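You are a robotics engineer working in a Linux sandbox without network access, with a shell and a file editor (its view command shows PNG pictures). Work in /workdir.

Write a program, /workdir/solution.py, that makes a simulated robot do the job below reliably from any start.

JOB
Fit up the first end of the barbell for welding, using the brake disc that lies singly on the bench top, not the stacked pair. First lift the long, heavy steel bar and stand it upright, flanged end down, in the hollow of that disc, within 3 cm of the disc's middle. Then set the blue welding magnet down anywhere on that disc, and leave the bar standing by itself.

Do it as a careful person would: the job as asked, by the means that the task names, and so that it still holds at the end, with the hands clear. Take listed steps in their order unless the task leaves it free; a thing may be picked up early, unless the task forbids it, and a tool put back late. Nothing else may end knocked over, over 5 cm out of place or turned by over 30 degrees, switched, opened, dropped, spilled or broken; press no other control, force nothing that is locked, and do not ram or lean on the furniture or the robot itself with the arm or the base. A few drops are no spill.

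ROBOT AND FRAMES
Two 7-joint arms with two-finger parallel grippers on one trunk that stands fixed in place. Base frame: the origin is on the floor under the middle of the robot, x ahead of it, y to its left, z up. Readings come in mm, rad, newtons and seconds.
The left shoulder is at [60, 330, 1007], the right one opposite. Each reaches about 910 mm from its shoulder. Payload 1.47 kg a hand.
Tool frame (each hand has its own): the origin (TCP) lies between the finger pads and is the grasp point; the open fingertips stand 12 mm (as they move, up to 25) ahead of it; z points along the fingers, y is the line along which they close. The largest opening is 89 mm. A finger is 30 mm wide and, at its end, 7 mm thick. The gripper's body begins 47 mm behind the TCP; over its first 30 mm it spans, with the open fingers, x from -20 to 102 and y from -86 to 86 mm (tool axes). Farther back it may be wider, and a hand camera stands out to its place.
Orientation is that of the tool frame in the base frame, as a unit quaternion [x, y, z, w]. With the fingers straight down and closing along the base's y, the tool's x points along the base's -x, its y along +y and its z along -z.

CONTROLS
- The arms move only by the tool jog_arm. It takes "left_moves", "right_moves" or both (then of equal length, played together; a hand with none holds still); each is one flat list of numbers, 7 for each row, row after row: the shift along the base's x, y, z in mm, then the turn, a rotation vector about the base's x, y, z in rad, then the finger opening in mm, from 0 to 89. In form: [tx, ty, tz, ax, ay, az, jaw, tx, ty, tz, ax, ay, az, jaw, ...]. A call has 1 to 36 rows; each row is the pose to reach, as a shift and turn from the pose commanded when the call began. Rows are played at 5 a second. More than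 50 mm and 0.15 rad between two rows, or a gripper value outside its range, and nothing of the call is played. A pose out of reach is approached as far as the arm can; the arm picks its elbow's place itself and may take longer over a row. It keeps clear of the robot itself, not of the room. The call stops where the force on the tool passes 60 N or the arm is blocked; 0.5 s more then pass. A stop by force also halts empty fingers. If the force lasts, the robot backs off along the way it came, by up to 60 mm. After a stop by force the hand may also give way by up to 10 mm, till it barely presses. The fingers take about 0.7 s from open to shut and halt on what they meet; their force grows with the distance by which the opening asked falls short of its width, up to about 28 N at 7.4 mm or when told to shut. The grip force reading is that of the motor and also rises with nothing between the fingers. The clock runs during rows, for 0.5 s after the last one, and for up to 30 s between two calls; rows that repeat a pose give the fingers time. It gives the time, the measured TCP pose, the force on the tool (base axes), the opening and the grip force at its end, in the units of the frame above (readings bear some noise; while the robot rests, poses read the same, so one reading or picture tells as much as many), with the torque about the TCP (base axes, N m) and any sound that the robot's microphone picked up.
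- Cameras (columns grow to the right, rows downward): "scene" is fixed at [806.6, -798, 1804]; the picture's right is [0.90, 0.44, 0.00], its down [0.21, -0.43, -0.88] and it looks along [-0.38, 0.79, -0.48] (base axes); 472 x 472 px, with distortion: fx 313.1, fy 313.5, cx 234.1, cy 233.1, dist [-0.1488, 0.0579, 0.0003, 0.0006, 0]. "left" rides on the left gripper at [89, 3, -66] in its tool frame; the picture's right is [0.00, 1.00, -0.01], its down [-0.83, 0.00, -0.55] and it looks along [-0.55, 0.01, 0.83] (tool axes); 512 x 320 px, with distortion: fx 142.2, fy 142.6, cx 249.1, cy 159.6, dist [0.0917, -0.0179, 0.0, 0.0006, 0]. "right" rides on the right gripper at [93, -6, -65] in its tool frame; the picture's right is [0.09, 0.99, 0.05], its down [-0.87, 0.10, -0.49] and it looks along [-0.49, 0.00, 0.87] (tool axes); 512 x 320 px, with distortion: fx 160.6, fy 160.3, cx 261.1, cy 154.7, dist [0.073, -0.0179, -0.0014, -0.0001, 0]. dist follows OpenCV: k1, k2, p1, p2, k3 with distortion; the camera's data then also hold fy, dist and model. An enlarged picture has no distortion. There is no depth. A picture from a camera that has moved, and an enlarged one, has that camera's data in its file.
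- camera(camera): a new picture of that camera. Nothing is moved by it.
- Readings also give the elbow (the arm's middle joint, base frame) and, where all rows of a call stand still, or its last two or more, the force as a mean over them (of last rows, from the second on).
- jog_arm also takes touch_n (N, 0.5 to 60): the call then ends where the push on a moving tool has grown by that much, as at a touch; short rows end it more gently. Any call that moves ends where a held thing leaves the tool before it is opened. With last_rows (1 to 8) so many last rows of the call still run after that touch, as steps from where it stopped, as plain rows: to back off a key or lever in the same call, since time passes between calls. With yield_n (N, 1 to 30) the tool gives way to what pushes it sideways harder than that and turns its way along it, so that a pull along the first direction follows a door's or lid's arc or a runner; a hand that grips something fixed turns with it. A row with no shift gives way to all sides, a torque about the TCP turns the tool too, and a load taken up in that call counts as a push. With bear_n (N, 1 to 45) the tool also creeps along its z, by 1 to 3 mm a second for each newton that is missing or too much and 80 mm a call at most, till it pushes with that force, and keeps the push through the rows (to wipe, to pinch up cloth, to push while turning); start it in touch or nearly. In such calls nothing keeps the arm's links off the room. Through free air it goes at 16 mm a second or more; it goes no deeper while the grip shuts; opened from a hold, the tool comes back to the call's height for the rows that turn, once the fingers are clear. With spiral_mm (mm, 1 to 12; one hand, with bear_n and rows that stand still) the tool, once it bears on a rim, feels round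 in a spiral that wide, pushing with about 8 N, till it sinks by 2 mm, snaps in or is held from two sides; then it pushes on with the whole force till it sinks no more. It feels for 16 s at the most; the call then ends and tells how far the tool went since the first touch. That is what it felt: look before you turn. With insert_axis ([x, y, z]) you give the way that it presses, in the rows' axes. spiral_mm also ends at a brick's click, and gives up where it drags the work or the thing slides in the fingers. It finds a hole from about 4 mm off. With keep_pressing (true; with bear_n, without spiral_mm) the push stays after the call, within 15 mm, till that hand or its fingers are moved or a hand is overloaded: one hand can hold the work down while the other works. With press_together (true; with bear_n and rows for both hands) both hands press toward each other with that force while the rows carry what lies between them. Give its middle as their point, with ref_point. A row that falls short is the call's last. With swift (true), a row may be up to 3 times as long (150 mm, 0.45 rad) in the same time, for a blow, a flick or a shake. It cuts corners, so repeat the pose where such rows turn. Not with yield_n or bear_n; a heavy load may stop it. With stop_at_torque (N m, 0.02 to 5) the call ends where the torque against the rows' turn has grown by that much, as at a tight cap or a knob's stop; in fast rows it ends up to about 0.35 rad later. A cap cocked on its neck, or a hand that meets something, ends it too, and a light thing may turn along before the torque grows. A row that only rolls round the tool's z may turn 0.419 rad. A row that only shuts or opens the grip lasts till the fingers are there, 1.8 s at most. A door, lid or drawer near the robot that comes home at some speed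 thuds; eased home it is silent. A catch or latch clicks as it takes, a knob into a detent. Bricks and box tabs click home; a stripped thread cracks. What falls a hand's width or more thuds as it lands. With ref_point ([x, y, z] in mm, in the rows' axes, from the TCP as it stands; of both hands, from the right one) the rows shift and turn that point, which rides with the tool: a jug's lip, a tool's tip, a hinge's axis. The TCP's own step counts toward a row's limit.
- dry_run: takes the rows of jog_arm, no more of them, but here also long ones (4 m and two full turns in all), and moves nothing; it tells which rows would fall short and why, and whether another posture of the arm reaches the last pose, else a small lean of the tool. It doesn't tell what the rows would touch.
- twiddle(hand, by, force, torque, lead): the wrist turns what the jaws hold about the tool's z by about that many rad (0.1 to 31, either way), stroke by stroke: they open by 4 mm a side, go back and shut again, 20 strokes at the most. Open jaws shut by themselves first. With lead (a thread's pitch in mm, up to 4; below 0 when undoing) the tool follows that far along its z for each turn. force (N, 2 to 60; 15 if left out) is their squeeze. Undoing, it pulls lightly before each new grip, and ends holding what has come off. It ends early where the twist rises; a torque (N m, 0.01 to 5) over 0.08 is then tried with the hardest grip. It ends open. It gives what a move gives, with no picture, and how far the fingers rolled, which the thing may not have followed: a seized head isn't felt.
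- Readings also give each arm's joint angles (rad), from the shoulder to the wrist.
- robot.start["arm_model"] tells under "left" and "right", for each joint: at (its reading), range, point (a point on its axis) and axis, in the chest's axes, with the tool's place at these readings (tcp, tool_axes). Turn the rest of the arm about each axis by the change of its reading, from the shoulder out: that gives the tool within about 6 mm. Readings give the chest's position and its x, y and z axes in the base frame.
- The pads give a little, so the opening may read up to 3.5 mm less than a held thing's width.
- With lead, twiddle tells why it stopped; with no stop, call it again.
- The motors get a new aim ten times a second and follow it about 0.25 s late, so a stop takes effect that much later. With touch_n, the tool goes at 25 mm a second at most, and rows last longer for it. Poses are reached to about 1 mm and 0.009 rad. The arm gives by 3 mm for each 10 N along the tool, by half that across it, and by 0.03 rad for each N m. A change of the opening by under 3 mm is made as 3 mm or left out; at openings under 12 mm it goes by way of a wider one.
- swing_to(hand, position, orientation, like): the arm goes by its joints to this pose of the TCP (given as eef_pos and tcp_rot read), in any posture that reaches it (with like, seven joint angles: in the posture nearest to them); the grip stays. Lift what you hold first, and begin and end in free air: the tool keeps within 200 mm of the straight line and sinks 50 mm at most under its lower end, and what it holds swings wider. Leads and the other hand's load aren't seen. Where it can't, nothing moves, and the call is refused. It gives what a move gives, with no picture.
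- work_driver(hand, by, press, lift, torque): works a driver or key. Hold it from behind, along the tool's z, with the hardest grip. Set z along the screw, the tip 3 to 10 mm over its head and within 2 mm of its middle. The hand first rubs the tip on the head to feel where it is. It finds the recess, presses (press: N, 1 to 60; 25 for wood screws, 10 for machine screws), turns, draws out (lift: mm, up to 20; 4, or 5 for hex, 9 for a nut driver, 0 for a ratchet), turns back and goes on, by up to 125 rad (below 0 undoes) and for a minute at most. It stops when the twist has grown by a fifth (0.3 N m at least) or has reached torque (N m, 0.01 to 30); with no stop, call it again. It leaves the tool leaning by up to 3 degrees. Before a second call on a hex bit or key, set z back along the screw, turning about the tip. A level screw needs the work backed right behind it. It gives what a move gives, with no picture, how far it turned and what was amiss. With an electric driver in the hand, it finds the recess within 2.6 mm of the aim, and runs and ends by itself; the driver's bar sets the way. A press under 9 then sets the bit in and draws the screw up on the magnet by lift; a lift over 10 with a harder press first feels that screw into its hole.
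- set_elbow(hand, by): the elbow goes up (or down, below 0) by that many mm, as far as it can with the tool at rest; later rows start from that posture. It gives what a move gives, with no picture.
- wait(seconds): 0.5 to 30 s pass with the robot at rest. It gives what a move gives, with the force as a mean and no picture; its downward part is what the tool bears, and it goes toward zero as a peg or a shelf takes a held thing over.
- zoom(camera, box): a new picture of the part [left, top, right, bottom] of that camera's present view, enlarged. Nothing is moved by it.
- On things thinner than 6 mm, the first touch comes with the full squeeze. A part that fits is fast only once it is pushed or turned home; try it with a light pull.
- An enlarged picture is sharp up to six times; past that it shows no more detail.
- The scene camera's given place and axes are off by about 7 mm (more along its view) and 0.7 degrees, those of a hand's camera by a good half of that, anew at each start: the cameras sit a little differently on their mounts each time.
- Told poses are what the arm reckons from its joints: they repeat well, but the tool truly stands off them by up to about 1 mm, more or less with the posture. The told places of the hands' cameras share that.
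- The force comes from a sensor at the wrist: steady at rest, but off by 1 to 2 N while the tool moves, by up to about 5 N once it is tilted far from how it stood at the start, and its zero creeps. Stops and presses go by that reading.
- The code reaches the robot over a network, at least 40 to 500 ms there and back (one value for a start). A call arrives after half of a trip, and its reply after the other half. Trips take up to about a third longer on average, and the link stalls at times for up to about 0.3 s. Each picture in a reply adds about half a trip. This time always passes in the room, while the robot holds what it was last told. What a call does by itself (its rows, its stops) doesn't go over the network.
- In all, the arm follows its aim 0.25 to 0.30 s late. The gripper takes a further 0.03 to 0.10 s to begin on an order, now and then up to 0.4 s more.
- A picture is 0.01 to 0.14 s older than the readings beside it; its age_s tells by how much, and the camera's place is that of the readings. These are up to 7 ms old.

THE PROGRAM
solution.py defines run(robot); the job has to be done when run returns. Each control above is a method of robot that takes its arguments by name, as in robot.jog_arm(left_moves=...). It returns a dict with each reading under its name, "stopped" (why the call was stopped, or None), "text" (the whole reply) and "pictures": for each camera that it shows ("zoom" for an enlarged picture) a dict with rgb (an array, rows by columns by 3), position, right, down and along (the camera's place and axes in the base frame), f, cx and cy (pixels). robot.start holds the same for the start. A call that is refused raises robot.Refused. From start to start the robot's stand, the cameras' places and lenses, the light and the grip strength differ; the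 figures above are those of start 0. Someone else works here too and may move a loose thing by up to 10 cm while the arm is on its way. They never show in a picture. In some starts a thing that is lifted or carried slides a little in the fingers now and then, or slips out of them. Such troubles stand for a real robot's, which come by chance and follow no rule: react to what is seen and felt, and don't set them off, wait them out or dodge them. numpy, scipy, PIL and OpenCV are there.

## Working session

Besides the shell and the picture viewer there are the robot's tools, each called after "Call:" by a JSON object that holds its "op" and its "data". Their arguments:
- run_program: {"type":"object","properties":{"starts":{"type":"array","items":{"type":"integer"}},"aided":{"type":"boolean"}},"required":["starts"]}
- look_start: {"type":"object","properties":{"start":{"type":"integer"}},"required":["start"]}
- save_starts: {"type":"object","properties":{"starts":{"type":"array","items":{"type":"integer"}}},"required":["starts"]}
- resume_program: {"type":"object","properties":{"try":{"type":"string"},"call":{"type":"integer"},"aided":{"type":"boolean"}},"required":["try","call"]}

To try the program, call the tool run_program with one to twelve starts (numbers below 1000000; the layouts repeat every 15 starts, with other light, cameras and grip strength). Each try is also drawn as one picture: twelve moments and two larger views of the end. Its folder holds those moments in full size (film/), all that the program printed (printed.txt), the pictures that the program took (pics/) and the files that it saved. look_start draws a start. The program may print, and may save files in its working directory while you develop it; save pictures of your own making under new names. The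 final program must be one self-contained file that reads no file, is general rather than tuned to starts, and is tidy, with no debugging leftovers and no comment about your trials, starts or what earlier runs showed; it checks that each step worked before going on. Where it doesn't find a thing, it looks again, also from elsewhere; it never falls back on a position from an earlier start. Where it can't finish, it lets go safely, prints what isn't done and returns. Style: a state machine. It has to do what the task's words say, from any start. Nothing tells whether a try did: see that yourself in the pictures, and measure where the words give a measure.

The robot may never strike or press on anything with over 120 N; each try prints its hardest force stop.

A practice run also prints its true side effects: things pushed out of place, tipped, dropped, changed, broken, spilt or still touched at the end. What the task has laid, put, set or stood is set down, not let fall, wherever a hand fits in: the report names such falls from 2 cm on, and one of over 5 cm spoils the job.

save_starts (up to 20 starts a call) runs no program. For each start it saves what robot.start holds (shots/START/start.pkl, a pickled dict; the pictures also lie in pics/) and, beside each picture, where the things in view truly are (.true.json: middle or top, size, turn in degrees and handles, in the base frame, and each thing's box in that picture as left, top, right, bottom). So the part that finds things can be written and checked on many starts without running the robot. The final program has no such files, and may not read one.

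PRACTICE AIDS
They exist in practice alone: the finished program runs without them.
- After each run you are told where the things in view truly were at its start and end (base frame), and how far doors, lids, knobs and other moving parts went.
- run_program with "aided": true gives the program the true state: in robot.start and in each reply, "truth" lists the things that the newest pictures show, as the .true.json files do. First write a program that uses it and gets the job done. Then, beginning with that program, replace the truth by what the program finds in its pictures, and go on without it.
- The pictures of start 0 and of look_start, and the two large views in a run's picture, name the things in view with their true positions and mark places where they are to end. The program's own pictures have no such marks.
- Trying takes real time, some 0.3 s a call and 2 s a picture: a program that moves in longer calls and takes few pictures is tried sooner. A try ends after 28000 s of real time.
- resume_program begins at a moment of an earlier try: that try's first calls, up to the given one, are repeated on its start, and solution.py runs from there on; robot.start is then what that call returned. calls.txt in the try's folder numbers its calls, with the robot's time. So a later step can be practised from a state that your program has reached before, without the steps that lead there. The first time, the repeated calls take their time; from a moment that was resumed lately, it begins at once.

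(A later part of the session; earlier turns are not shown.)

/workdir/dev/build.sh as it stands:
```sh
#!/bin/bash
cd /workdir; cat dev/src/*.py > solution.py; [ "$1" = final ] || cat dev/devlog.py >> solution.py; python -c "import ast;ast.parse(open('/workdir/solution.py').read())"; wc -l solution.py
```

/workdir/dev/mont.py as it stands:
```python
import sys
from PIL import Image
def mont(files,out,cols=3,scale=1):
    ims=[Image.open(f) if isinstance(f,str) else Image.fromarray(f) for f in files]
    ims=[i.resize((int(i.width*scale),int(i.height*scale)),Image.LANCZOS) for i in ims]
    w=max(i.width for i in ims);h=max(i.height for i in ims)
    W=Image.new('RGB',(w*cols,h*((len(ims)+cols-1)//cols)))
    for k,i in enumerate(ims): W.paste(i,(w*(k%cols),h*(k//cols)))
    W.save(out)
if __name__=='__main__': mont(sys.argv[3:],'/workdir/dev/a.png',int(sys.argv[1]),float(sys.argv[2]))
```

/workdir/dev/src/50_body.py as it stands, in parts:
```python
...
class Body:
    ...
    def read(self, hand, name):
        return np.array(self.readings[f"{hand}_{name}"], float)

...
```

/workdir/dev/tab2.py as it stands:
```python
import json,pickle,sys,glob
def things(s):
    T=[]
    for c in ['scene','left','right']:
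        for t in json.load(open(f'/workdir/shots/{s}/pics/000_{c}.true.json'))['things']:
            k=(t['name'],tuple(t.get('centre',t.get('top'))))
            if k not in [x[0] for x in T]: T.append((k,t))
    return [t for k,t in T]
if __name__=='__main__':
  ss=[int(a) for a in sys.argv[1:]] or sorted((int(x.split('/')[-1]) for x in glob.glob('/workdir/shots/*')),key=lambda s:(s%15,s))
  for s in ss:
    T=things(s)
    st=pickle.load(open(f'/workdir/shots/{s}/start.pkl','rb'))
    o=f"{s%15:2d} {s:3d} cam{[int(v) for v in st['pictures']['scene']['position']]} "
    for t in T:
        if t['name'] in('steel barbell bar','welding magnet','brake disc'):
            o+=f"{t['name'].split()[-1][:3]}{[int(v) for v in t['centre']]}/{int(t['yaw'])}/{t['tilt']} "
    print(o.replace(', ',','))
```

```bash
cd /workdir && cat dev/e10.py; cat dev/devlog.py; cat dev/lib.py; cat dev/exp.py; ls runs/032_start6 runs/032_start6/film runs/032_start6/pics; cat runs/032_start6/printed.txt | head -80; ls shots
```

```text
def run(robot):
    spy=_Spy(robot); job=Job(spy); spy.job=job; w=job.world; b=job.body
    spy.state='survey'; job.survey(); print(w.disc.state,w.bench)
    R=131; u=np.array([74,186,0])/200; hub=np.array(spy.T['rusty disc hub']['top']); rim=hub-12*u; h='right'; job.picker=h
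    def show(t): 
        b.look('scene'); print(t,b.position(h),b.force(h),[(x['centre'],x['tilt']) for x in robot.camera(camera='scene')['truth'] if x['name']=='brake disc'],b.readings['stopped'])
    b.travel(h,*(b.arms[h].posture(hub+z*UP,DOWNWARD,bearing(-u)) for z in (220,160)))
    b.grip([h],0); b.tare([h])
    b.jog({h:b.toward(h,at_height(hub,864+60),tool_axes(bearing(-u),DOWNWARD))},step=10,touch_n=6); show('over')
    b.shift([h],-50*UP,step=2,touch_n=4); show('touch'); b.shift([h],3*UP)
    goal=rim-(0.5*R+0.262*R-16)*u; d=at_height(goal-b.position(h),0)
    for k in range(8): b.shift([h],d/8,step=2); show(k)
    b.shift([h],9*UP)
    for k in range(5): b.shift([h],(0.747*R-32+35)*u/5,step=3); show(k)
    b.shift([h],-10*u); b.shift([h],150*UP); b.park(h); spy.state='after'; b.look(*HANDS,'scene')


# ---- development logging (not part of the final program)
import pickle as _pk, time as _tm
np.set_printoptions(precision=1,suppress=True,linewidth=200)
class _Spy:
    def __init__(s,r):
        s.r=r; s.start=r.start; s.Refused=r.Refused; s.f=open('log.txt','w'); s.T={}; s.was={}; s.n=0; s.k=0; s.last=r.start; s.state='start'; s.note(r.start); s.job=None
        _pk.dump(r.start,open('start.pkl','wb'))
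    def log(s,*a): print(*a,file=s.f,flush=True)
    def note(s,o):
        for t in o.get('truth',[]):
            if t['name']=='brake disc' and 'rusty disc hub' in s.T and np.hypot(*(np.array(t['centre'])-s.T['rusty disc hub']['top'])[:2])>120: s.T['disc2']=t; continue
            s.T[t['name']]=t
        now={}
        for k,n in(('bar','steel barbell bar'),('mag','welding magnet'),('disc','brake disc'),('disc2','disc2')):
            if n in s.T: t=s.T[n]; now[k]=(*t['centre'],t['foot_top_z'][0],t['yaw'] if k!='bar' else 0,t['tilt'])
        d={k:v for k,v in now.items() if v!=s.was.get(k)}; s.was=now
        return ' '.join(k+'('+' '.join(f'{x:.0f}' for x in v)+')' for k,v in d.items())
    def __getattr__(s,name):
        def call(**k):
            s.k+=1
            try: o=getattr(s.r,name)(**k)
            except s.Refused as e: s.log(s.k,name,'REFUSED',e); raise
            tr=s.note(o); f=lambda v,n=1:' '.join(f'{x:.{n}f}' for x in v)
            if name in('camera','zoom'):
                s.n+=1; c=k['camera']
                _pk.dump(dict(pic=list(o['pictures'].values())[0],cam=c,T=dict(s.T),last={a:b for a,b in s.last.items() if a!='pictures'}),open(f'p{s.n:03d}_{s.state}_{c}.pkl','wb'))
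                if tr: s.log(s.k,'pic',tr)
                return o
            extra=' '.join(x for x in o['text'].split('\n') if not x.startswith(('left_','right_','time','chest','left joints','right joints'))).replace('the force on the tool changed by as much as was asked','TOUCH').split('; the commanded pose now')[0][:150]
            if name=='dry_run': s.log(s.k,'dry',extra); return o
            s.last=o; hs=[h for h in HANDS if h+'_moves' in k or k.get('hand')==h] or (s.job.holding or ([s.job.picker] if s.job.picker else list(s.job.holds)))
            line=f"{s.k} {name[:5]} {o['time']:.0f}s"
            for h in hs:
                t=s.job.body.tares.get(h,(0,0))
                line+=f" |{h[0]} {f(o[h+'_eef_pos'],0)}"
                if name=='swing_to': line+=' q '+f(o[h+'_joint angles'])
                else: line+=f" F {f(np.array(o[h+'_ft_force'])-t[0])} T {f(np.array(o[h+'_torque'])-t[1],2)} w{o[h+'_width']}"
            if s.job.holding and len(s.job.holding)==len(s.job.holds) and all(h in s.job.anchors for h in s.job.holding):
                keep=s.job.body.readings; s.job.body.readings=o; a,b=s.job._felt(); s.job.body.readings=keep; line+=f" felt {f(a[:2])} lean {f(b[:2]*57.3)}"
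            s.log(line,tr,extra); return o
        return call
def run(robot):
    spy=_Spy(robot); job=Job(spy); spy.job=job; w=job.world; seq=[]
    def wrapstate(n):
        m=getattr(job,n)
        def g():
            spy.state=n; seq.append(n); spy.log('==',n,'pic',spy.n); r=m()
            if n=='plan_holds': spy.log(job.holds,'len',w.bar_length,'bench',w.bench)
            return r
        setattr(job,n,g)
    for st in State:
        if st.value: wrapstate(st.value)
    def wrapw(n):
        m=getattr(w,n)
        def g(*a,**k):
            t=_tm.time(); r=m(*a,**k); names=[a[0]] if n=='track' else ['bar'] if n=='gauge_bar' else ['magnet'] if n=='find_magnet' else ['bar','disc','magnet']
            V=a[1] if n=='track' else a[0]; o=''
            for x in names:
                th=getattr(w,x)
                if th: o+=f" {x}[{''.join(q.view.camera[0] for q in th.sightings if q.view in V)}/{len(th.sightings)}] "+' '.join(f'{v:.1f}' for v in th.state*([1,1,1,57.3,1] if x=='magnet' else [1,1,1,1,57.3,57.3]))
            spy.log('   ',n,f'p{spy.n}',round(float(r),1) if isinstance(r,float) else r,o,f'c{w.cost:.0f} {_tm.time()-t:.0f}s'); return r
        setattr(w,n,g)
    for n in('track','gauge_bar','find_all','find_magnet'): wrapw(n)
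    oc=w.off_centre
    def off(views=()):
        r=oc(views)
        if views:
            t=(np.array(spy.T['rusty disc hub']['top'])-spy.T['steel barbell bar']['centre'])[:2] if spy.T else ''
            spy.log('    SEAT',r[:2],'coarse',oc()[:2],'true',t); seq.append('('+'_'.join(f'{span(r):.1f}'+'c'*int((r==oc()).all()))+'_)')
        return r
    w.off_centre=off
    try: job.run()
    finally: print(' '.join(''.join(p[:2] for p in n.split('_')) for n in seq))
import glob,pickle,sys,json,time
sys.path.insert(0,'/workdir/dev')
for _f in sorted(glob.glob('/workdir/dev/src/*.py')): exec(compile(open(_f).read(),_f,'exec'))
from mont import mont
from tab2 import things
np.set_printoptions(precision=1,suppress=True,linewidth=200)
ALL=sorted((int(x.split('/')[-1]) for x in glob.glob('/workdir/shots/*')),key=lambda s:(s%15,s))
def start(s): return pickle.load(open(f'/workdir/shots/{s}/start.pkl','rb'))
def arms_of(st): return {h:Arm(st['arm_model'][h],np.array(st['chest position'])) for h in HANDS}
def zero_mounts(): return {c:np.zeros(6) for c in('left','right','scene')}
def start_views(s,mounts):
    st=start(s); A=arms_of(st)
    return [make_view(c,p,mounts,A,st) for c,p in st['pictures'].items()]
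def run_views(d,mounts):
    s=int(d.rstrip('/').split('start')[-1]); A=arms_of(start(s) if s in ALL else pickle.load(open(d+'/start.pkl','rb'))); out=[]
    for f in sorted(glob.glob(d+'/p[0-9]*.pkl')):
        o=pickle.load(open(f,'rb')); v=make_view(o['cam'],o['pic'],mounts,A,o['last']); v.name=f.split('/')[-1][:-4].split('_',1)[1]; v.T=o.get('T'); v.rgb=o['pic']['rgb']; v.last=o['last']; out.append(v)
    return out
def truth(s):
    T={}
    ts=things(s); hub=[t for t in ts if t['name']=='rusty disc hub'][0]
    for t in ts:
        if t['name']=='brake disc' and np.hypot(*(np.array(t['centre'])-hub['top'])[:2])>50: continue
        T[t['name']]=t
    return conv(T)
def conv(T):
    m=T['welding magnet']; d=T['brake disc']; b=T['steel barbell bar']; W=m['size'][0]*0.754; y=np.radians(m['yaw']+45)
    return dict(magnet=np.r_[at_height(m['centre']+heading(y)*0.31*W,m['foot_top_z'][1]),y,W],disc=np.r_[d['centre'][:2],d['centre'][2]+d['size'][2]/2,d['size'][0]/2],bar=np.r_[b['centre'][:2],b['foot_top_z']])
import pickle,glob,sys
m=pickle.load(open(f'/workdir/runs/{sys.argv[1]}/start.pkl','rb'))['arm_model']
open('/workdir/solution.py','w').write(''.join(open(f).read() for f in sorted(glob.glob('/workdir/dev/src/*.py')))+'\nMODEL='+repr(m)+open(sys.argv[2]).read())
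runs/032_start6:
calls.txt
film
film.png
log.txt
p001_survey_left.pkl
p002_survey_right.pkl
p003_survey_left.pkl
p004_survey_right.pkl
p005_survey_scene.pkl
p006_survey_scene.pkl
p007_survey_scene.pkl
p008_survey_scene.pkl
p009_survey_scene.pkl
p010_survey_scene.pkl
p011_survey_scene.pkl
p012_survey_scene.pkl
p013_survey_scene.pkl
p014_survey_scene.pkl
p015_survey_scene.pkl
p016_survey_scene.pkl
p017_survey_scene.pkl
p018_survey_scene.pkl
p019_survey_scene.pkl
p020_survey_scene.pkl
p021_after_left.pkl
p022_after_right.pkl
p023_after_scene.pkl
pics
printed.txt
solution.py
start.pkl

runs/032_start6/film:
00_0s.png
01_22s.png
02_42s.png
03_47s.png
04_53s.png
05_57s.png
06_62s.png
07_67s.png
08_72s.png
09_75s.png
10_80s.png
11_92s.png

runs/032_start6/pics:
000_left.json
000_left.png
000_right.json
000_right.png
000_scene.json
000_scene.png
002_left.json
002_left.png
003_right.json
003_right.png
012_left.json
012_left.png
013_right.json
013_right.png
015_scene.json
015_scene.png
028_scene.json
028_scene.png
029_scene.json
029_scene.png
032_scene.json
032_scene.png
033_scene.json
033_scene.png
036_scene.json
036_scene.png
037_scene.json
037_scene.png
039_scene.json
039_scene.png
040_scene.json
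040_scene.png
042_scene.json
042_scene.png
043_scene.json
043_scene.png
045_scene.json
045_scene.png
046_scene.json
046_scene.png
048_scene.json
048_scene.png
049_scene.json
049_scene.png
051_scene.json
051_scene.png
052_scene.json
052_scene.png
054_scene.json
054_scene.png
055_scene.json
055_scene.png
057_scene.json
057_scene.png
058_scene.json
058_scene.png
061_scene.json
061_scene.png
062_scene.json
062_scene.png
064_scene.json
064_scene.png
065_scene.json
065_scene.png
067_scene.json
067_scene.png
068_scene.json
068_scene.png
070_scene.json
070_scene.png
071_scene.json
071_scene.png
073_scene.json
073_scene.png
074_scene.json
074_scene.png
083_left.json
083_left.png
084_right.json
084_right.png
085_scene.json
085_scene.png
[541.2  59.7 905.6 130.5  -0.   -0. ] 860.7236360393372
over [545.1  74.2 924.4] [0.  0.1 0.1] [([543.0, 69.0, 909.0], 19), ([616.0, 254.0, 887.0], 0)] None
touch [545.4  74.5 888. ] [0.  0.2 0.9] [([543.0, 69.0, 909.0], 19), ([616.0, 254.0, 887.0], 0)] stopped in row 22 (right hand): the force on the tool changed by as much as was asked; the commanded pose now lies on the row's line, as far along as the tool got
0 [541.2  62.8 891.2] [0.  0.3 0. ] [([543.0, 69.0, 909.0], 19), ([616.0, 254.0, 887.0], 0)] None
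1 [536.7  58.2 892.4] [ 6.8 11.6  0.2] [([542.0, 67.0, 909.0], 19), ([616.0, 254.0, 887.0], 0)] None
2 [531.3  48.4 889.4] [ 6.4 14.4 -1.4] [([538.0, 62.0, 897.0], 8), ([616.0, 254.0, 887.0], 0)] None
3 [526.6  38.2 889.9] [ 6.4 15.4 -0.3] [([533.0, 52.0, 896.0], 8), ([616.0, 254.0, 887.0], 0)] None
4 [522.4  28.7 893.1] [ 6.1 15.8  0. ] [([529.0, 43.0, 896.0], 7), ([616.0, 254.0, 887.0], 0)] None
5 [518.7  20.5 895.6] [ 7.7 19.8 -1. ] [([526.0, 35.0, 895.0], 7), ([616.0, 254.0, 887.0], 0)] None
6 [514.2   9.8 897. ] [ 7.5 19.5  1.2] [([522.0, 25.0, 895.0], 7), ([616.0, 254.0, 887.0], 0)] None
7 [510.9 -15.2 894.8] [-1.1  1.7  7.3] [([517.0, 10.0, 887.0], 0), ([616.0, 254.0, 887.0], 0)] None
0 [516.6   3.6 899.6] [ 0.4 -0.3  0. ] [([517.0, 10.0, 887.0], 0), ([616.0, 254.0, 887.0], 0)] None
1 [523.8  22.6 899.8] [ 0.2 -0.1  0. ] [([517.0, 10.0, 887.0], 0), ([616.0, 254.0, 887.0], 0)] None
2 [531.9  41.4 899.7] [0.  0.  0.3] [([517.0, 10.0, 887.0], 0), ([616.0, 254.0, 887.0], 0)] None
3 [538.2  55.7 900. ] [-7.2 -9.7  4.1] [([517.0, 10.0, 887.0], 0), ([616.0, 254.0, 887.0], 0)] None
4 [541.1  57.4 899.6] [-3.  -3.9  2.8] [([518.0, 12.0, 887.0], 0), ([616.0, 254.0, 887.0], 0)] stopped in row 7 (right hand): the force on the tool passed its limit at 62 N (the readings are from after the stop); the commanded pose is now the measured one
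0
1
10
11
12
13
14
15
16
17
18
19
2
20
21
22
23
24
25
26
27
28
29
3
30
31
32
33
36
4
42
44
5
51
59
6
66
7
8
9
```

Call:
{"op": "look_start", "data": {"start": 6}}

```text
time: 0.0
left_eef_pos: [327.0, 330.0, 1229.6]
left_tcp_rot: [0.0, 1.0, 0.0, 0.0]
left_ft_force: [0.0, 0.0, 0.0]
left_torque: [0.0, 0.0, 0.0]
left_width: 88.7
left_gripper_force: 0.1
left_joint angles: [1.564, -0.915, -0.569, 1.688, -0.559, 2.204, -2.304]
left_elbow: [87.0, 535.0, 1220.9]
right_eef_pos: [327.0, -329.5, 1229.6]
right_tcp_rot: [0.0, 1.0, 0.0, 0.0]
right_ft_force: [0.0, 0.0, 0.0]
right_torque: [0.0, 0.0, 0.0]
right_width: 88.7
right_gripper_force: 0.1
right_joint angles: [1.136, -0.73, -0.52, 1.724, -0.38, 2.046, -2.59]
right_elbow: [16.0, -486.9, 1256.0]
chest position: [-0.1, -0.0, 1006.8]
chest axes: [[1.0, 0.0, 0.0], [0.0, 1.0, 0.0], [0.0, 0.0, 1.0]]
pictures: runs/033_start6/pics/000_scene.png, runs/033_start6/pics/000_right.png, runs/033_start6/pics/000_left.png
```

View /workdir/runs/033_start6/pics/000_scene.png

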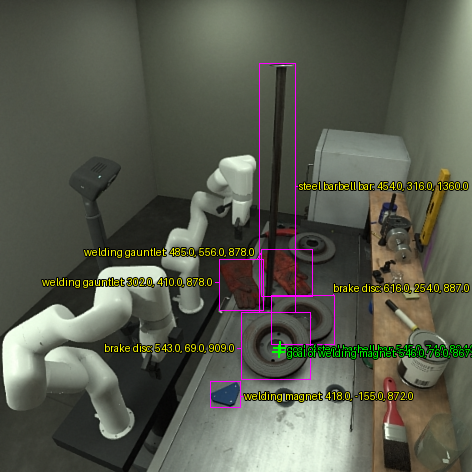

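View /workdir/runs/033_start6/pics/000_left.png

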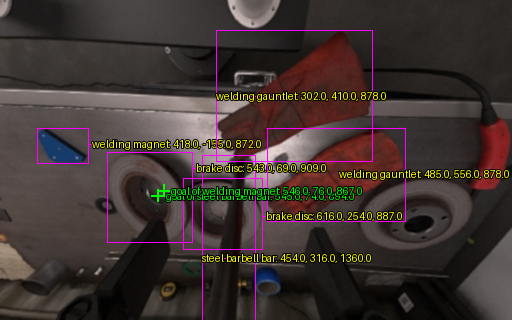

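```bash
cd /workdir && cat > /tmp/a.py <<'E'
exec(open('dev/lib.py').read())
for s in (6,21,36,51,66):
    print(s)
    for t in things(s): print('  ',{k:v for k,v in t.items() if k not in('box',)})
E
python /tmp/a.py; cat dev/tab2.py | head -30
```

```text
6
   {'name': 'steel barbell bar', 'centre': [454.0, 316.0, 1360.0], 'size': [75.0, 75.0, 992.0], 'yaw': -104.0, 'tilt': 0, 'foot_top_z': [864.0, 1857.0]}
   {'name': 'rusty disc hub', 'top': [545.0, 74.0, 894.0], 'size': [79.0, 79.0], 'yaw': -101.0}
   {'name': 'welding magnet', 'centre': [418.0, -155.0, 872.0], 'size': [93.0, 14.0, 93.0], 'yaw': -89.0, 'tilt': 90, 'foot_top_z': [864.0, 879.0]}
   {'name': 'brake disc', 'centre': [543.0, 69.0, 909.0], 'size': [262.0, 262.0, 45.0], 'yaw': -88.0, 'tilt': 19, 'foot_top_z': [833.0, 985.0]}
   {'name': 'welding gauntlet', 'centre': [302.0, 410.0, 878.0], 'corners': [[429.0, 307.0, 878.0], [309.0, 564.0, 885.0], [172.0, 471.0, 867.0], [346.0, 255.0, 873.0]], 'top_z': 905.0}
   {'name': 'welding gauntlet', 'centre': [485.0, 556.0, 878.0], 'corners': [[626.0, 460.0, 880.0], [452.0, 709.0, 883.0], [345.0, 607.0, 884.0], [541.0, 400.0, 881.0]], 'top_z': 905.0}
   {'name': 'brake disc', 'centre': [616.0, 254.0, 887.0], 'size': [262.0, 262.0, 45.0], 'yaw': 142.0, 'tilt': 0, 'foot_top_z': [864.0, 909.0]}
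21
   {'name': 'steel barbell bar', 'centre': [454.0, 316.0, 1360.0], 'size': [75.0, 75.0, 992.0], 'yaw': -104.0, 'tilt': 0, 'foot_top_z': [864.0, 1857.0]}
   {'name': 'rusty disc hub', 'top': [544.0, 72.0, 894.0], 'size': [79.0, 79.0], 'yaw': -101.0}
   {'name': 'welding magnet', 'centre': [418.0, -155.0, 872.0], 'size': [93.0, 14.0, 93.0], 'yaw': -89.0, 'tilt': 90, 'foot_top_z': [864.0, 879.0]}
   {'name': 'brake disc', 'centre': [542.0, 67.0, 909.0], 'size': [262.0, 262.0, 45.0], 'yaw': -88.0, 'tilt': 19, 'foot_top_z': [833.0, 985.0]}
   {'name': 'welding gauntlet', 'centre': [302.0, 410.0, 878.0], 'corners': [[429.0, 307.0, 878.0], [309.0, 564.0, 885.0], [172.0, 471.0, 867.0], [346.0, 255.0, 873.0]], 'top_z': 905.0}
   {'name': 'welding gauntlet', 'centre': [485.0, 556.0, 878.0], 'corners': [[626.0, 460.0, 880.0], [452.0, 709.0, 883.0], [345.0, 607.0, 884.0], [541.0, 400.0, 881.0]], 'top_z': 905.0}
   {'name': 'brake disc', 'centre': [616.0, 254.0, 887.0], 'size': [262.0, 262.0, 45.0], 'yaw': 142.0, 'tilt': 0, 'foot_top_z': [864.0, 909.0]}
36
   {'name': 'steel barbell bar', 'centre': [454.0, 316.0, 1360.0], 'size': [75.0, 75.0, 992.0], 'yaw': -104.0, 'tilt': 0, 'foot_top_z': [864.0, 1857.0]}
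   {'name': 'rusty disc hub', 'top': [544.0, 72.0, 894.0], 'size': [79.0, 79.0], 'yaw': -101.0}
   {'name': 'welding magnet', 'centre': [418.0, -155.0, 872.0], 'size': [93.0, 14.0, 93.0], 'yaw': -89.0, 'tilt': 90, 'foot_top_z': [864.0, 879.0]}
   {'name': 'brake disc', 'centre': [542.0, 67.0, 909.0], 'size': [262.0, 262.0, 45.0], 'yaw': -88.0, 'tilt': 19, 'foot_top_z': [833.0, 984.0]}
   {'name': 'welding gauntlet', 'centre': [302.0, 410.0, 878.0], 'corners': [[429.0, 307.0, 878.0], [309.0, 564.0, 885.0], [172.0, 471.0, 867.0], [346.0, 255.0, 873.0]], 'top_z': 905.0}
   {'name': 'welding gauntlet', 'centre': [485.0, 556.0, 878.0], 'corners': [[626.0, 460.0, 880.0], [452.0, 709.0, 883.0], [345.0, 607.0, 884.0], [541.0, 400.0, 881.0]], 'top_z': 905.0}
   {'name': 'brake disc', 'centre': [616.0, 254.0, 887.0], 'size': [262.0, 262.0, 45.0], 'yaw': 142.0, 'tilt': 0, 'foot_top_z': [864.0, 909.0]}
51
   {'name': 'steel barbell bar', 'centre': [454.0, 316.0, 1360.0], 'size': [75.0, 75.0, 992.0], 'yaw': -104.0, 'tilt': 0, 'foot_top_z': [864.0, 1857.0]}
   {'name': 'rusty disc hub', 'top': [544.0, 71.0, 894.0], 'size': [79.0, 79.0], 'yaw': -101.0}
   {'name': 'welding magnet', 'centre': [418.0, -155.0, 872.0], 'size': [93.0, 14.0, 93.0], 'yaw': -89.0, 'tilt': 90, 'foot_top_z': [864.0, 879.0]}
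   {'name': 'brake disc', 'centre': [542.0, 66.0, 909.0], 'size': [262.0, 262.0, 45.0], 'yaw': -88.0, 'tilt': 18, 'foot_top_z': [833.0, 984.0]}
   {'name': 'welding gauntlet', 'centre': [302.0, 410.0, 878.0], 'corners': [[429.0, 307.0, 878.0], [309.0, 564.0, 885.0], [172.0, 471.0, 867.0], [346.0, 255.0, 873.0]], 'top_z': 905.0}
   {'name': 'welding gauntlet', 'centre': [485.0, 556.0, 878.0], 'corners': [[626.0, 460.0, 880.0], [452.0, 709.0, 883.0], [345.0, 607.0, 884.0], [541.0, 400.0, 881.0]], 'top_z': 905.0}
   {'name': 'brake disc', 'centre': [615.0, 254.0, 887.0], 'size': [262.0, 262.0, 45.0], 'yaw': 142.0, 'tilt': 0, 'foot_top_z': [864.0, 909.0]}
66
   {'name': 'steel barbell bar', 'centre': [454.0, 316.0, 1360.0], 'size': [75.0, 75.0, 992.0], 'yaw': -104.0, 'tilt': 0, 'foot_top_z': [864.0, 1857.0]}
   {'name': 'rusty disc hub', 'top': [544.0, 71.0, 894.0], 'size': [79.0, 79.0], 'yaw': -101.0}
   {'name': 'welding magnet', 'centre': [418.0, -155.0, 872.0], 'size': [93.0, 14.0, 93.0], 'yaw': -89.0, 'tilt': 90, 'foot_top_z': [864.0, 879.0]}
   {'name': 'brake disc', 'centre': [542.0, 66.0, 909.0], 'size': [262.0, 262.0, 45.0], 'yaw': -88.0, 'tilt': 19, 'foot_top_z': [833.0, 984.0]}
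   {'name': 'welding gauntlet', 'centre': [302.0, 410.0, 878.0], 'corners': [[429.0, 307.0, 878.0], [309.0, 564.0, 885.0], [172.0, 471.0, 867.0], [346.0, 255.0, 873.0]], 'top_z': 905.0}
   {'name': 'welding gauntlet', 'centre': [485.0, 556.0, 878.0], 'corners': [[626.0, 460.0, 880.0], [452.0, 709.0, 883.0], [345.0, 607.0, 884.0], [541.0, 400.0, 881.0]], 'top_z': 905.0}
   {'name': 'brake disc', 'centre': [616.0, 254.0, 887.0], 'size': [262.0, 262.0, 45.0], 'yaw': 142.0, 'tilt': 0, 'foot_top_z': [864.0, 909.0]}
import json,pickle,sys,glob
def things(s):
    T=[]
    for c in ['scene','left','right']:
        for t in json.load(open(f'/workdir/shots/{s}/pics/000_{c}.true.json'))['things']:
            k=(t['name'],tuple(t.get('centre',t.get('top'))))
            if k not in [x[0] for x in T]: T.append((k,t))
    return [t for k,t in T]
if __name__=='__main__':
  ss=[int(a) for a in sys.argv[1:]] or sorted((int(x.split('/')[-1]) for x in glob.glob('/workdir/shots/*')),key=lambda s:(s%15,s))
  for s in ss:
    T=things(s)
    st=pickle.load(open(f'/workdir/shots/{s}/start.pkl','rb'))
    o=f"{s%15:2d} {s:3d} cam{[int(v) for v in st['pictures']['scene']['position']]} "
    for t in T:
        if t['name'] in('steel barbell bar','welding magnet','brake disc'):
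            o+=f"{t['name'].split()[-1][:3]}{[int(v) for v in t['centre']]}/{int(t['yaw'])}/{t['tilt']} "
    print(o.replace(', ',','))
```

```bash
cd /workdir && bash dev/build.sh
```

```text
1518 solution.py
```

Call:
{"op": "run_program", "data": {"starts": [150,151,152,153,154,155,157,158,159,160,161,163], "aided": true}}

```text
start 150: the program ran to its end; ended at 214 s after 132 calls; force stops 0; side effects: none; picture: runs/034_start150/film.png
truly, at the start (base frame, mm): steel barbell bar middle [550.0, 232.0, 1329.0], turned -84.0 degrees; rusty disc hub top [625.0, 3.0, 854.0], turned -96.0 degrees; welding magnet middle [531.0, -211.0, 855.0], turned -84.0 degrees; brake disc middle [625.0, 3.0, 870.0], turned -84.0 degrees; welding gauntlet middle [456.0, 399.0, 861.0]
truly, at the end (base frame, mm): steel barbell bar middle [623.0, 4.0, 1335.0], turned -106.0 degrees; rusty disc hub top [625.0, 3.0, 854.0], turned -96.0 degrees; welding magnet middle [580.0, -68.0, 898.0], turned -87.0 degrees; brake disc middle [625.0, 3.0, 870.0], turned -84.0 degrees
truly, parts that move: front hinge leaf turns from 0 (shut) to 180 (open) degrees: -0 at the start, -0 to -0 on the way, -0 at the end; back hinge leaf turns from 0 (shut) to 180 (open) degrees: -0 at the start, -0 to -0 on the way, -0 at the end; top drawer slides from 0 (shut) to 355 (open) mm: 45.6 at the start, 45.6 to 45.6 on the way, 45.6 at the end; thumb screw turns from 0 (shut) to 720 (open) degrees: 0 at the start, 0 to 0 on the way, 0 at the end
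Done: the bar stands 2 mm from the disc's middle, the magnet lies on the disc.
su plho reba grba liba caba loba plba loba chse (2.4) ceba loba plba chse (0.4) reba fima rema grma plma fima in

start 151: the program ran to its end; ended at 190 s after 137 calls; force stops 0; side effects: none; picture: runs/034_start151/film.png
truly, at the start (base frame, mm): steel barbell bar middle [475.0, 323.0, 1395.0], turned -94.0 degrees; rusty disc hub top [513.0, 53.0, 899.0], turned -106.0 degrees; welding magnet middle [366.0, -167.0, 900.0], turned -94.0 degrees; brake disc middle [513.0, 53.0, 916.0], turned -94.0 degrees; welding gauntlet middle [446.0, 559.0, 908.0]; steel practice plate middle [526.0, -488.0, 895.0], turned -109.0 degrees; spare wire spool middle [661.0, 319.0, 945.0], turned -125.0 degrees
truly, at the end (base frame, mm): steel barbell bar middle [514.0, 53.0, 1402.0], turned -121.0 degrees; rusty disc hub top [513.0, 53.0, 899.0], turned -106.0 degrees; welding magnet middle [452.0, -30.0, 946.0], turned -75.0 degrees; brake disc middle [513.0, 53.0, 916.0], turned -94.0 degrees
truly, parts that move: front hinge leaf turns from 0 (shut) to 180 (open) degrees: -0 at the start, -0 to -0 on the way, -0 at the end; thumb screw turns from 0 (shut) to 720 (open) degrees: 0 at the start, 0 to 0 on the way, 0 at the end; top drawer slides from 0 (shut) to 401 (open) mm: 0 at the start, 0 to 0 on the way, 0 at the end; back hinge leaf turns from 0 (shut) to 180 (open) degrees: -0 at the start, -0 to -0 on the way, -0 at the end
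Done: the bar stands 2 mm from the disc's middle, the magnet lies on the disc.
su plho reba grba liba caba loba plba loba chse (7.0) ceba loba plba chse (0.2) reba fima rema grma plma fima in

start 152: the program ran to its end; ended at 195 s after 132 calls; force stops 0; side effects: none; picture: runs/034_start152/film.png
truly, at the start (base frame, mm): steel barbell bar middle [514.0, 194.0, 1398.0], turned -96.0 degrees; rusty disc hub top [538.0, -45.0, 900.0], turned -108.0 degrees; welding magnet middle [402.0, -234.0, 900.0], turned -96.0 degrees; brake disc middle [538.0, -45.0, 916.0], turned -96.0 degrees; welding gauntlet middle [496.0, 403.0, 907.0]; paste tub lid middle [634.0, -351.0, 984.0], turned 35.0 degrees; lid middle [715.0, 264.0, 1101.0], turned 132.0 degrees; cutting paste tub middle [634.0, -351.0, 941.0], turned 35.0 degrees; welding gauntlet middle [556.0, 531.0, 906.0]; steel practice plate middle [524.0, -559.0, 896.0], turned -93.0 degrees
truly, at the end (base frame, mm): steel barbell bar middle [538.0, -45.0, 1404.0], turned -118.0 degrees; rusty disc hub top [538.0, -45.0, 900.0], turned -108.0 degrees; welding magnet middle [474.0, -113.0, 945.0], turned -76.0 degrees; brake disc middle [538.0, -45.0, 916.0], turned -96.0 degrees
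truly, parts that move: front hinge leaf turns from 0 (shut) to 180 (open) degrees: -0 at the start, -0 to -0 on the way, -0 at the end; thumb screw turns from 0 (shut) to 720 (open) degrees: 0 at the start, 0 to 0 on the way, 0 at the end; back hinge leaf turns from 0 (shut) to 180 (open) degrees: -0 at the start, -0 to -0 on the way, -0 at the end; top drawer slides from 0 (shut) to 354 (open) mm: 0 at the start, 0 to 0 on the way, 0 at the end; second drawer slides from 0 (shut) to 354 (open) mm: 0 at the start, 0 to 0 on the way, 0 at the end
Done: the bar stands 1 mm from the disc's middle, the magnet lies on the disc.
su plho reba grba liba caba loba plba loba chse (5.2) ceba loba plba chse (1.8) reba fima rema grma plma fima in

start 153: the program ran to its end; ended at 182 s after 136 calls; force stops 0; side effects: none; picture: runs/034_start153/film.png
truly, at the start (base frame, mm): steel barbell bar middle [552.0, 300.0, 1387.0], turned -92.0 degrees; rusty disc hub top [593.0, 62.0, 890.0], turned -104.0 degrees; welding magnet middle [469.0, -136.0, 890.0], turned -92.0 degrees; brake disc middle [593.0, 62.0, 906.0], turned -92.0 degrees; welding gauntlet middle [520.0, 508.0, 897.0]
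truly, at the end (base frame, mm): steel barbell bar middle [593.0, 61.0, 1394.0], turned -107.0 degrees; rusty disc hub top [593.0, 62.0, 890.0], turned -104.0 degrees; welding magnet middle [533.0, -11.0, 935.0], turned -72.0 degrees; brake disc middle [593.0, 62.0, 906.0], turned -92.0 degrees
truly, parts that move: front hinge leaf turns from 0 (shut) to 180 (open) degrees: -0 at the start, -0 to -0 on the way, -0 at the end; thumb screw turns from 0 (shut) to 720 (open) degrees: 0 at the start, 0 to 0 on the way, 0 at the end; back hinge leaf turns from 0 (shut) to 180 (open) degrees: -0 at the start, -0 to -0 on the way, -0 at the end; top drawer slides from 0 (shut) to 355 (open) mm: 0 at the start, 0 to 0 on the way, 0 at the end
Done: the bar stands 2 mm from the disc's middle, the magnet lies on the disc.
su plho reba grba liba caba loba plba loba chse (3.1) ceba loba plba chse (0.2) reba fima rema grma plma fima in

start 154: the program ran to its end; ended at 163 s after 94 calls; force stops 0; side effects: none; picture: runs/034_start154/film.png
truly, at the start (base frame, mm): steel barbell bar middle [529.0, 316.0, 1332.0], turned -87.0 degrees; rusty disc hub top [587.0, 85.0, 852.0], turned -99.0 degrees; welding magnet middle [481.0, -120.0, 853.0], turned -87.0 degrees; brake disc middle [587.0, 85.0, 868.0], turned -87.0 degrees; welding gauntlet middle [481.0, 519.0, 859.0]; lid middle [739.0, 354.0, 1050.0], turned 17.0 degrees
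truly, at the end (base frame, mm): steel barbell bar middle [589.0, 86.0, 1338.0], turned -102.0 degrees; rusty disc hub top [587.0, 85.0, 852.0], turned -99.0 degrees; welding magnet middle [481.0, -120.0, 853.0], turned -87.0 degrees; brake disc middle [587.0, 85.0, 868.0], turned -87.0 degrees; large steel washer middle [693.0, -104.0, 848.0], turned -50.0 degrees; oil can middle [724.0, -262.0, 936.0], turned -6.0 degrees; steel practice plate middle [647.0, -420.0, 849.0], turned -84.0 degrees; steel practice plate middle [721.0, -426.0, 849.0], turned -92.0 degrees; large steel washer middle [826.0, -56.0, 848.0], turned -129.0 degrees; steel practice plate middle [652.0, -540.0, 849.0], turned -85.0 degrees; wheel bolt middle [862.0, -171.0, 861.0], turned -59.0 degrees
truly, parts that move: front hinge leaf turns from 0 (shut) to 180 (open) degrees: -0 at the start, -0 to -0 on the way, -0 at the end; thumb screw turns from 0 (shut) to 720 (open) degrees: 0 at the start, 0 to 0 on the way, 0 at the end; back hinge leaf turns from 0 (shut) to 180 (open) degrees: -0 at the start, -0 to -0 on the way, -0 at the end
Stopped, as the right arm finds no free way. Not done: set the magnet on the disc.
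su plho reba grba liba caba loba plba chse (0.8) reba fima rema fima

start 155: the program ran to its end; ended at 234 s after 137 calls; force stops 0; side effects: none; picture: runs/034_start155/film.png
truly, at the start (base frame, mm): steel barbell bar middle [580.0, 164.0, 1520.0], turned -90.0 degrees; rusty disc hub top [636.0, -103.0, 975.0], turned -102.0 degrees; welding magnet middle [505.0, -334.0, 976.0], turned -90.0 degrees; brake disc middle [636.0, -103.0, 993.0], turned -90.0 degrees; welding gauntlet middle [534.0, 398.0, 983.0]; welding gauntlet middle [586.0, 550.0, 983.0]; lid middle [725.0, -421.0, 1100.0], turned 64.0 degrees; spanner middle [455.0, 309.0, 823.0], turned 6.0 degrees; spanner middle [455.0, 368.0, 823.0], turned 3.0 degrees; cross screwdriver middle [466.0, 225.0, 835.0], turned -2.0 degrees; top drawer middle [469.0, 182.0, 843.0], slid to 62.6 (shut 0.0, open 403.0); flat screwdriver middle [466.0, 161.0, 837.0], turned 3.0 degrees
truly, at the end (base frame, mm): steel barbell bar middle [637.0, -103.0, 1528.0], turned -113.0 degrees; rusty disc hub top [636.0, -103.0, 975.0], turned -102.0 degrees; welding magnet middle [575.0, -182.0, 1025.0], turned -92.0 degrees; brake disc middle [636.0, -103.0, 993.0], turned -90.0 degrees
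truly, parts that move: top drawer slides from 0 (shut) to 403 (open) mm: 62.6 at the start, 62.6 to 62.6 on the way, 62.6 at the end; front hinge leaf turns from 0 (shut) to 180 (open) degrees: -0 at the start, -0 to -0 on the way, -0 at the end; thumb screw turns from 0 (shut) to 720 (open) degrees: 0 at the start, 0 to 0 on the way, 0 at the end; back hinge leaf turns from 0 (shut) to 180 (open) degrees: -0 at the start, -0 to -0 on the way, -0 at the end
Done: the bar stands 3 mm from the disc's middle, the magnet lies on the disc.
su plho reba grba liba caba loba plba loba chse (5.2) ceba loba plba chse (1.2) reba fima rema grma plma fima in

start 157: the program ran to its end; ended at 194 s after 136 calls; force stops 0; side effects: none; picture: runs/034_start157/film.png
truly, at the start (base frame, mm): steel barbell bar middle [487.0, 297.0, 1215.0], turned -89.0 degrees; rusty disc hub top [540.0, 62.0, 780.0], turned -101.0 degrees; welding magnet middle [427.0, -143.0, 781.0], turned -89.0 degrees; brake disc middle [540.0, 62.0, 794.0], turned -89.0 degrees
truly, at the end (base frame, mm): steel barbell bar middle [542.0, 64.0, 1221.0], turned -105.0 degrees; rusty disc hub top [540.0, 62.0, 780.0], turned -101.0 degrees; welding magnet middle [482.0, -17.0, 821.0], turned -70.0 degrees; brake disc middle [540.0, 62.0, 794.0], turned -89.0 degrees
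truly, parts that move: front hinge leaf turns from 0 (shut) to 180 (open) degrees: -0 at the start, -0 to -0 on the way, -0 at the end; thumb screw turns from 0 (shut) to 720 (open) degrees: 0 at the start, 0 to 0 on the way, 0 at the end; back hinge leaf turns from 0 (shut) to 180 (open) degrees: -0 at the start, -0 to -0 on the way, -0 at the end; top drawer slides from 0 (shut) to 356 (open) mm: 36.5 at the start, 36.5 to 36.5 on the way, 36.5 at the end
Done: the bar stands 5 mm from the disc's middle, the magnet lies on the disc.
su plho reba grba liba caba loba plba chse (4.0) ceba loba plba loba chse (0.5) reba fima rema grma plma fima in

start 158: the program ran to its end; ended at 192 s after 116 calls; force stops 0; side effects: none; picture: runs/034_start158/film.png
truly, at the start (base frame, mm): steel barbell bar middle [502.0, 287.0, 1231.0], turned -88.0 degrees; rusty disc hub top [563.0, 47.0, 792.0], turned -100.0 degrees; welding magnet middle [452.0, -167.0, 793.0], turned -88.0 degrees; brake disc middle [563.0, 47.0, 806.0], turned -88.0 degrees
truly, at the end (base frame, mm): steel barbell bar middle [562.0, 46.0, 1237.0], turned -107.0 degrees; rusty disc hub top [563.0, 47.0, 792.0], turned -100.0 degrees; welding magnet middle [506.0, -33.0, 833.0], turned -68.0 degrees; brake disc middle [563.0, 47.0, 806.0], turned -88.0 degrees
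truly, parts that move: front hinge leaf turns from 0 (shut) to 180 (open) degrees: -0 at the start, -0 to -0 on the way, -0 at the end; thumb screw turns from 0 (shut) to 720 (open) degrees: 0 at the start, 0 to 0 on the way, 0 at the end; back hinge leaf turns from 0 (shut) to 180 (open) degrees: -0 at the start, -0 to -0 on the way, -0 at the end; top drawer slides from 0 (shut) to 365 (open) mm: 0 at the start, 0 to 0 on the way, 0 at the end; second drawer slides from 0 (shut) to 365 (open) mm: 44.8 at the start, 44.8 to 44.8 on the way, 44.8 at the end
Done: the bar stands 2 mm from the disc's middle, the magnet lies on the disc.
su plho reba grba liba caba loba plba chse (1.2) reba fima rema grma plma fima in

start 159: the program ran to its end; ended at 242 s after 135 calls; force stops 0; side effects: none; picture: runs/034_start159/film.png
truly, at the start (base frame, mm): steel barbell bar middle [480.0, 276.0, 1435.0], turned -96.0 degrees; rusty disc hub top [503.0, 28.0, 921.0], turned -108.0 degrees; welding magnet middle [360.0, -167.0, 921.0], turned -96.0 degrees; brake disc middle [503.0, 28.0, 937.0], turned -96.0 degrees; oil can middle [607.0, -314.0, 1011.0], turned 175.0 degrees; welding gauntlet middle [463.0, 493.0, 928.0]; steel practice plate middle [482.0, -460.0, 917.0], turned -84.0 degrees; large steel washer middle [562.0, -149.0, 916.0], turned -137.0 degrees; steel practice plate middle [560.0, -522.0, 917.0], turned -101.0 degrees; top drawer middle [438.0, 298.0, 796.0], slid to 0.0 (shut 0.0, open 367.0)
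truly, at the end (base frame, mm): steel barbell bar middle [504.0, 29.0, 1441.0], turned -119.0 degrees; rusty disc hub top [503.0, 28.0, 921.0], turned -108.0 degrees; welding magnet middle [441.0, -38.0, 968.0], turned -99.0 degrees; brake disc middle [503.0, 28.0, 937.0], turned -96.0 degrees
truly, parts that move: top drawer slides from 0 (shut) to 367 (open) mm: 0 at the start, 0 to 0 on the way, 0 at the end; front hinge leaf turns from 0 (shut) to 180 (open) degrees: -0 at the start, -0 to -0 on the way, -0 at the end; thumb screw turns from 0 (shut) to 720 (open) degrees: 0 at the start, 0 to 0 on the way, 0 at the end; back hinge leaf turns from 0 (shut) to 180 (open) degrees: -0 at the start, -0 to -0 on the way, -0 at the end
Done: the bar stands 1 mm from the disc's middle, the magnet lies on the disc.
su plho reba grba liba caba loba plba loba chse (5.0) ceba loba plba chse (0.9) reba fima rema grma plma fima in

start 160: the program ran to its end; ended at 165 s after 113 calls; force stops 0; side effects: none; picture: runs/034_start160/film.png
truly, at the start (base frame, mm): steel barbell bar middle [560.0, 187.0, 1239.0], turned -95.0 degrees; rusty disc hub top [586.0, -53.0, 793.0], turned -107.0 degrees; welding magnet middle [451.0, -244.0, 794.0], turned -95.0 degrees; brake disc middle [586.0, -53.0, 808.0], turned -95.0 degrees
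truly, at the end (base frame, mm): steel barbell bar middle [585.0, -55.0, 1245.0], turned -116.0 degrees; rusty disc hub top [586.0, -53.0, 793.0], turned -107.0 degrees; welding magnet middle [504.0, -102.0, 835.0], turned -93.0 degrees; brake disc middle [586.0, -53.0, 808.0], turned -95.0 degrees
truly, parts that move: front hinge leaf turns from 0 (shut) to 180 (open) degrees: -0 at the start, -0 to -0 on the way, -0 at the end; thumb screw turns from 0 (shut) to 720 (open) degrees: 0 at the start, 0 to 0 on the way, 0 at the end; back hinge leaf turns from 0 (shut) to 180 (open) degrees: -0 at the start, -0 to -0 on the way, -0 at the end; top drawer slides from 0 (shut) to 355 (open) mm: 0 at the start, 0 to 0 on the way, 0 at the end; second drawer slides from 0 (shut) to 355 (open) mm: 0 at the start, 0 to 0 on the way, 0 at the end
Done: the bar stands 2 mm from the disc's middle, the magnet lies on the disc.
su plho reba grba liba caba loba plba chse (1.1) reba fima rema grma plma fima in

start 161: the program ran to its end; ended at 191 s after 130 calls; force stops 0; side effects: none; picture: runs/034_start161/film.png
truly, at the start (base frame, mm): steel barbell bar middle [509.0, 364.0, 1323.0], turned -90.0 degrees; rusty disc hub top [564.0, 105.0, 849.0], turned -102.0 degrees; welding magnet middle [438.0, -118.0, 850.0], turned -90.0 degrees; brake disc middle [564.0, 105.0, 864.0], turned -90.0 degrees; lid middle [797.0, 226.0, 994.0], turned 39.0 degrees
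truly, at the end (base frame, mm): steel barbell bar middle [565.0, 105.0, 1329.0], turned -117.0 degrees; rusty disc hub top [564.0, 105.0, 849.0], turned -102.0 degrees; welding magnet middle [502.0, 22.0, 893.0], turned -70.0 degrees; brake disc middle [564.0, 105.0, 864.0], turned -90.0 degrees
truly, parts that move: front hinge leaf turns from 0 (shut) to 180 (open) degrees: -0 at the start, -0 to -0 on the way, -0 at the end; thumb screw turns from 0 (shut) to 720 (open) degrees: 0 at the start, 0 to 0 on the way, 0 at the end; back hinge leaf turns from 0 (shut) to 180 (open) degrees: -0 at the start, -0 to -0 on the way, -0 at the end; top drawer slides from 0 (shut) to 390 (open) mm: 0 at the start, 0 to 0 on the way, 0 at the end
Done: the bar stands 1 mm from the disc's middle, the magnet lies on the disc.
su plho reba grba liba caba loba plba chse (1.8) ceba loba plba chse (0.4) reba fima rema grma plma fima in

start 163: the program ran to its end; ended at 193 s after 128 calls; force stops 0; side effects: none; picture: runs/034_start163/film.png
truly, at the start (base frame, mm): steel barbell bar middle [473.0, 220.0, 1213.0], turned -92.0 degrees; rusty disc hub top [513.0, -14.0, 778.0], turned -104.0 degrees; welding magnet middle [390.0, -210.0, 779.0], turned -92.0 degrees; brake disc middle [513.0, -14.0, 792.0], turned -92.0 degrees
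truly, at the end (base frame, mm): steel barbell bar middle [513.0, -14.0, 1219.0], turned -115.0 degrees; rusty disc hub top [513.0, -14.0, 778.0], turned -104.0 degrees; welding magnet middle [453.0, -88.0, 819.0], turned -72.0 degrees; brake disc middle [513.0, -14.0, 792.0], turned -92.0 degrees
truly, parts that move: thumb screw turns from 0 (shut) to 720 (open) degrees: 0 at the start, 0 to 0 on the way, 0 at the end; front hinge leaf turns from 0 (shut) to 180 (open) degrees: -0 at the start, -0 to -0 on the way, -0 at the end; back hinge leaf turns from 0 (shut) to 180 (open) degrees: -0 at the start, -0 to -0 on the way, -0 at the end; top drawer slides from 0 (shut) to 350 (open) mm: 0 at the start, 0 to 0 on the way, 0 at the end; second drawer slides from 0 (shut) to 350 (open) mm: 0 at the start, 0 to 0 on the way, 0 at the end
Done: the bar stands 0 mm from the disc's middle, the magnet lies on the disc.
su plho reba grba liba caba loba plba chse (2.7) ceba loba plba chse (0.8) reba fima rema grma plma fima in
```

```bash
cd /workdir; cat dev/lg.sh; bash dev/lg.sh 034_start154 find_magnet 60 260
```

```text
#!/bin/bash
# lg.sh RUN FROM_STATE NLINES
awk "/== $2/{p=1} p" runs/$1/log.txt | grep -v "^[0-9]* pic\|dry every" | sed 's/stopped in row[^)]*)//; s/jog_a //' | cut -c1-${4:-170} | head -${3:-40}
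== find_magnet pic 29
    track p32 0.0  magnet[s/10] 496.4 -133.7 856.6 -42.2 61.9 c28 0s
== reach_magnet pic 32
80 140s |r 387 -135 1238 F 0.1 0.2 -0.5 T -0.01 -0.01 -0.06 w88.9  
81 142s |r 351 -233 1332 F 0.1 -0.2 -0.6 T 0.01 -0.03 -0.02 w88.9  
82 144s |r 314 -330 1426 F 0.3 -0.4 -0.1 T 0.00 0.03 -0.03 w88.9  
83 147s |r 374 -265 1309 F -0.4 -0.1 0.4 T -0.04 0.03 -0.03 w88.9  
84 swing 149s |r 374 -266 1309 q 0.1 -0.8 0.0 2.0 0.0 1.3 0.9  
85 151s |r 434 -198 1194 F -0.6 -0.2 0.2 T -0.03 -0.02 -0.01 w88.9  
86 swing 153s |r 436 -199 1193 q 0.3 -0.4 0.0 1.9 0.0 1.4 1.8  
87 155s |r 496 -133 1077 F -0.4 -0.4 -0.1 T 0.01 -0.05 0.00 w88.9  
    track p33 None  magnet[/10] 496.4 -133.7 856.6 -42.2 61.9 c28 0s
89 157s |r 496 -134 1076 F -0.3 -0.4 -0.5 T 0.00 -0.03 0.00 w88.9  
90 159s |r 496 -134 994 F -0.5 -0.5 -0.2 T 0.01 -0.05 0.00 w88.9  
91 161s |r 468 -198 1045 F -0.3 -0.4 -0.3 T -0.01 -0.01 0.00 w88.9  
== find_magnet pic 33
    track p36 None  magnet[/10] 496.4 -133.7 856.6 -42.2 61.9 c28 0s
    find_magnet p36 False  magnet[/10] 496.4 -133.7 856.6 -42.2 61.9 c28 0s
```

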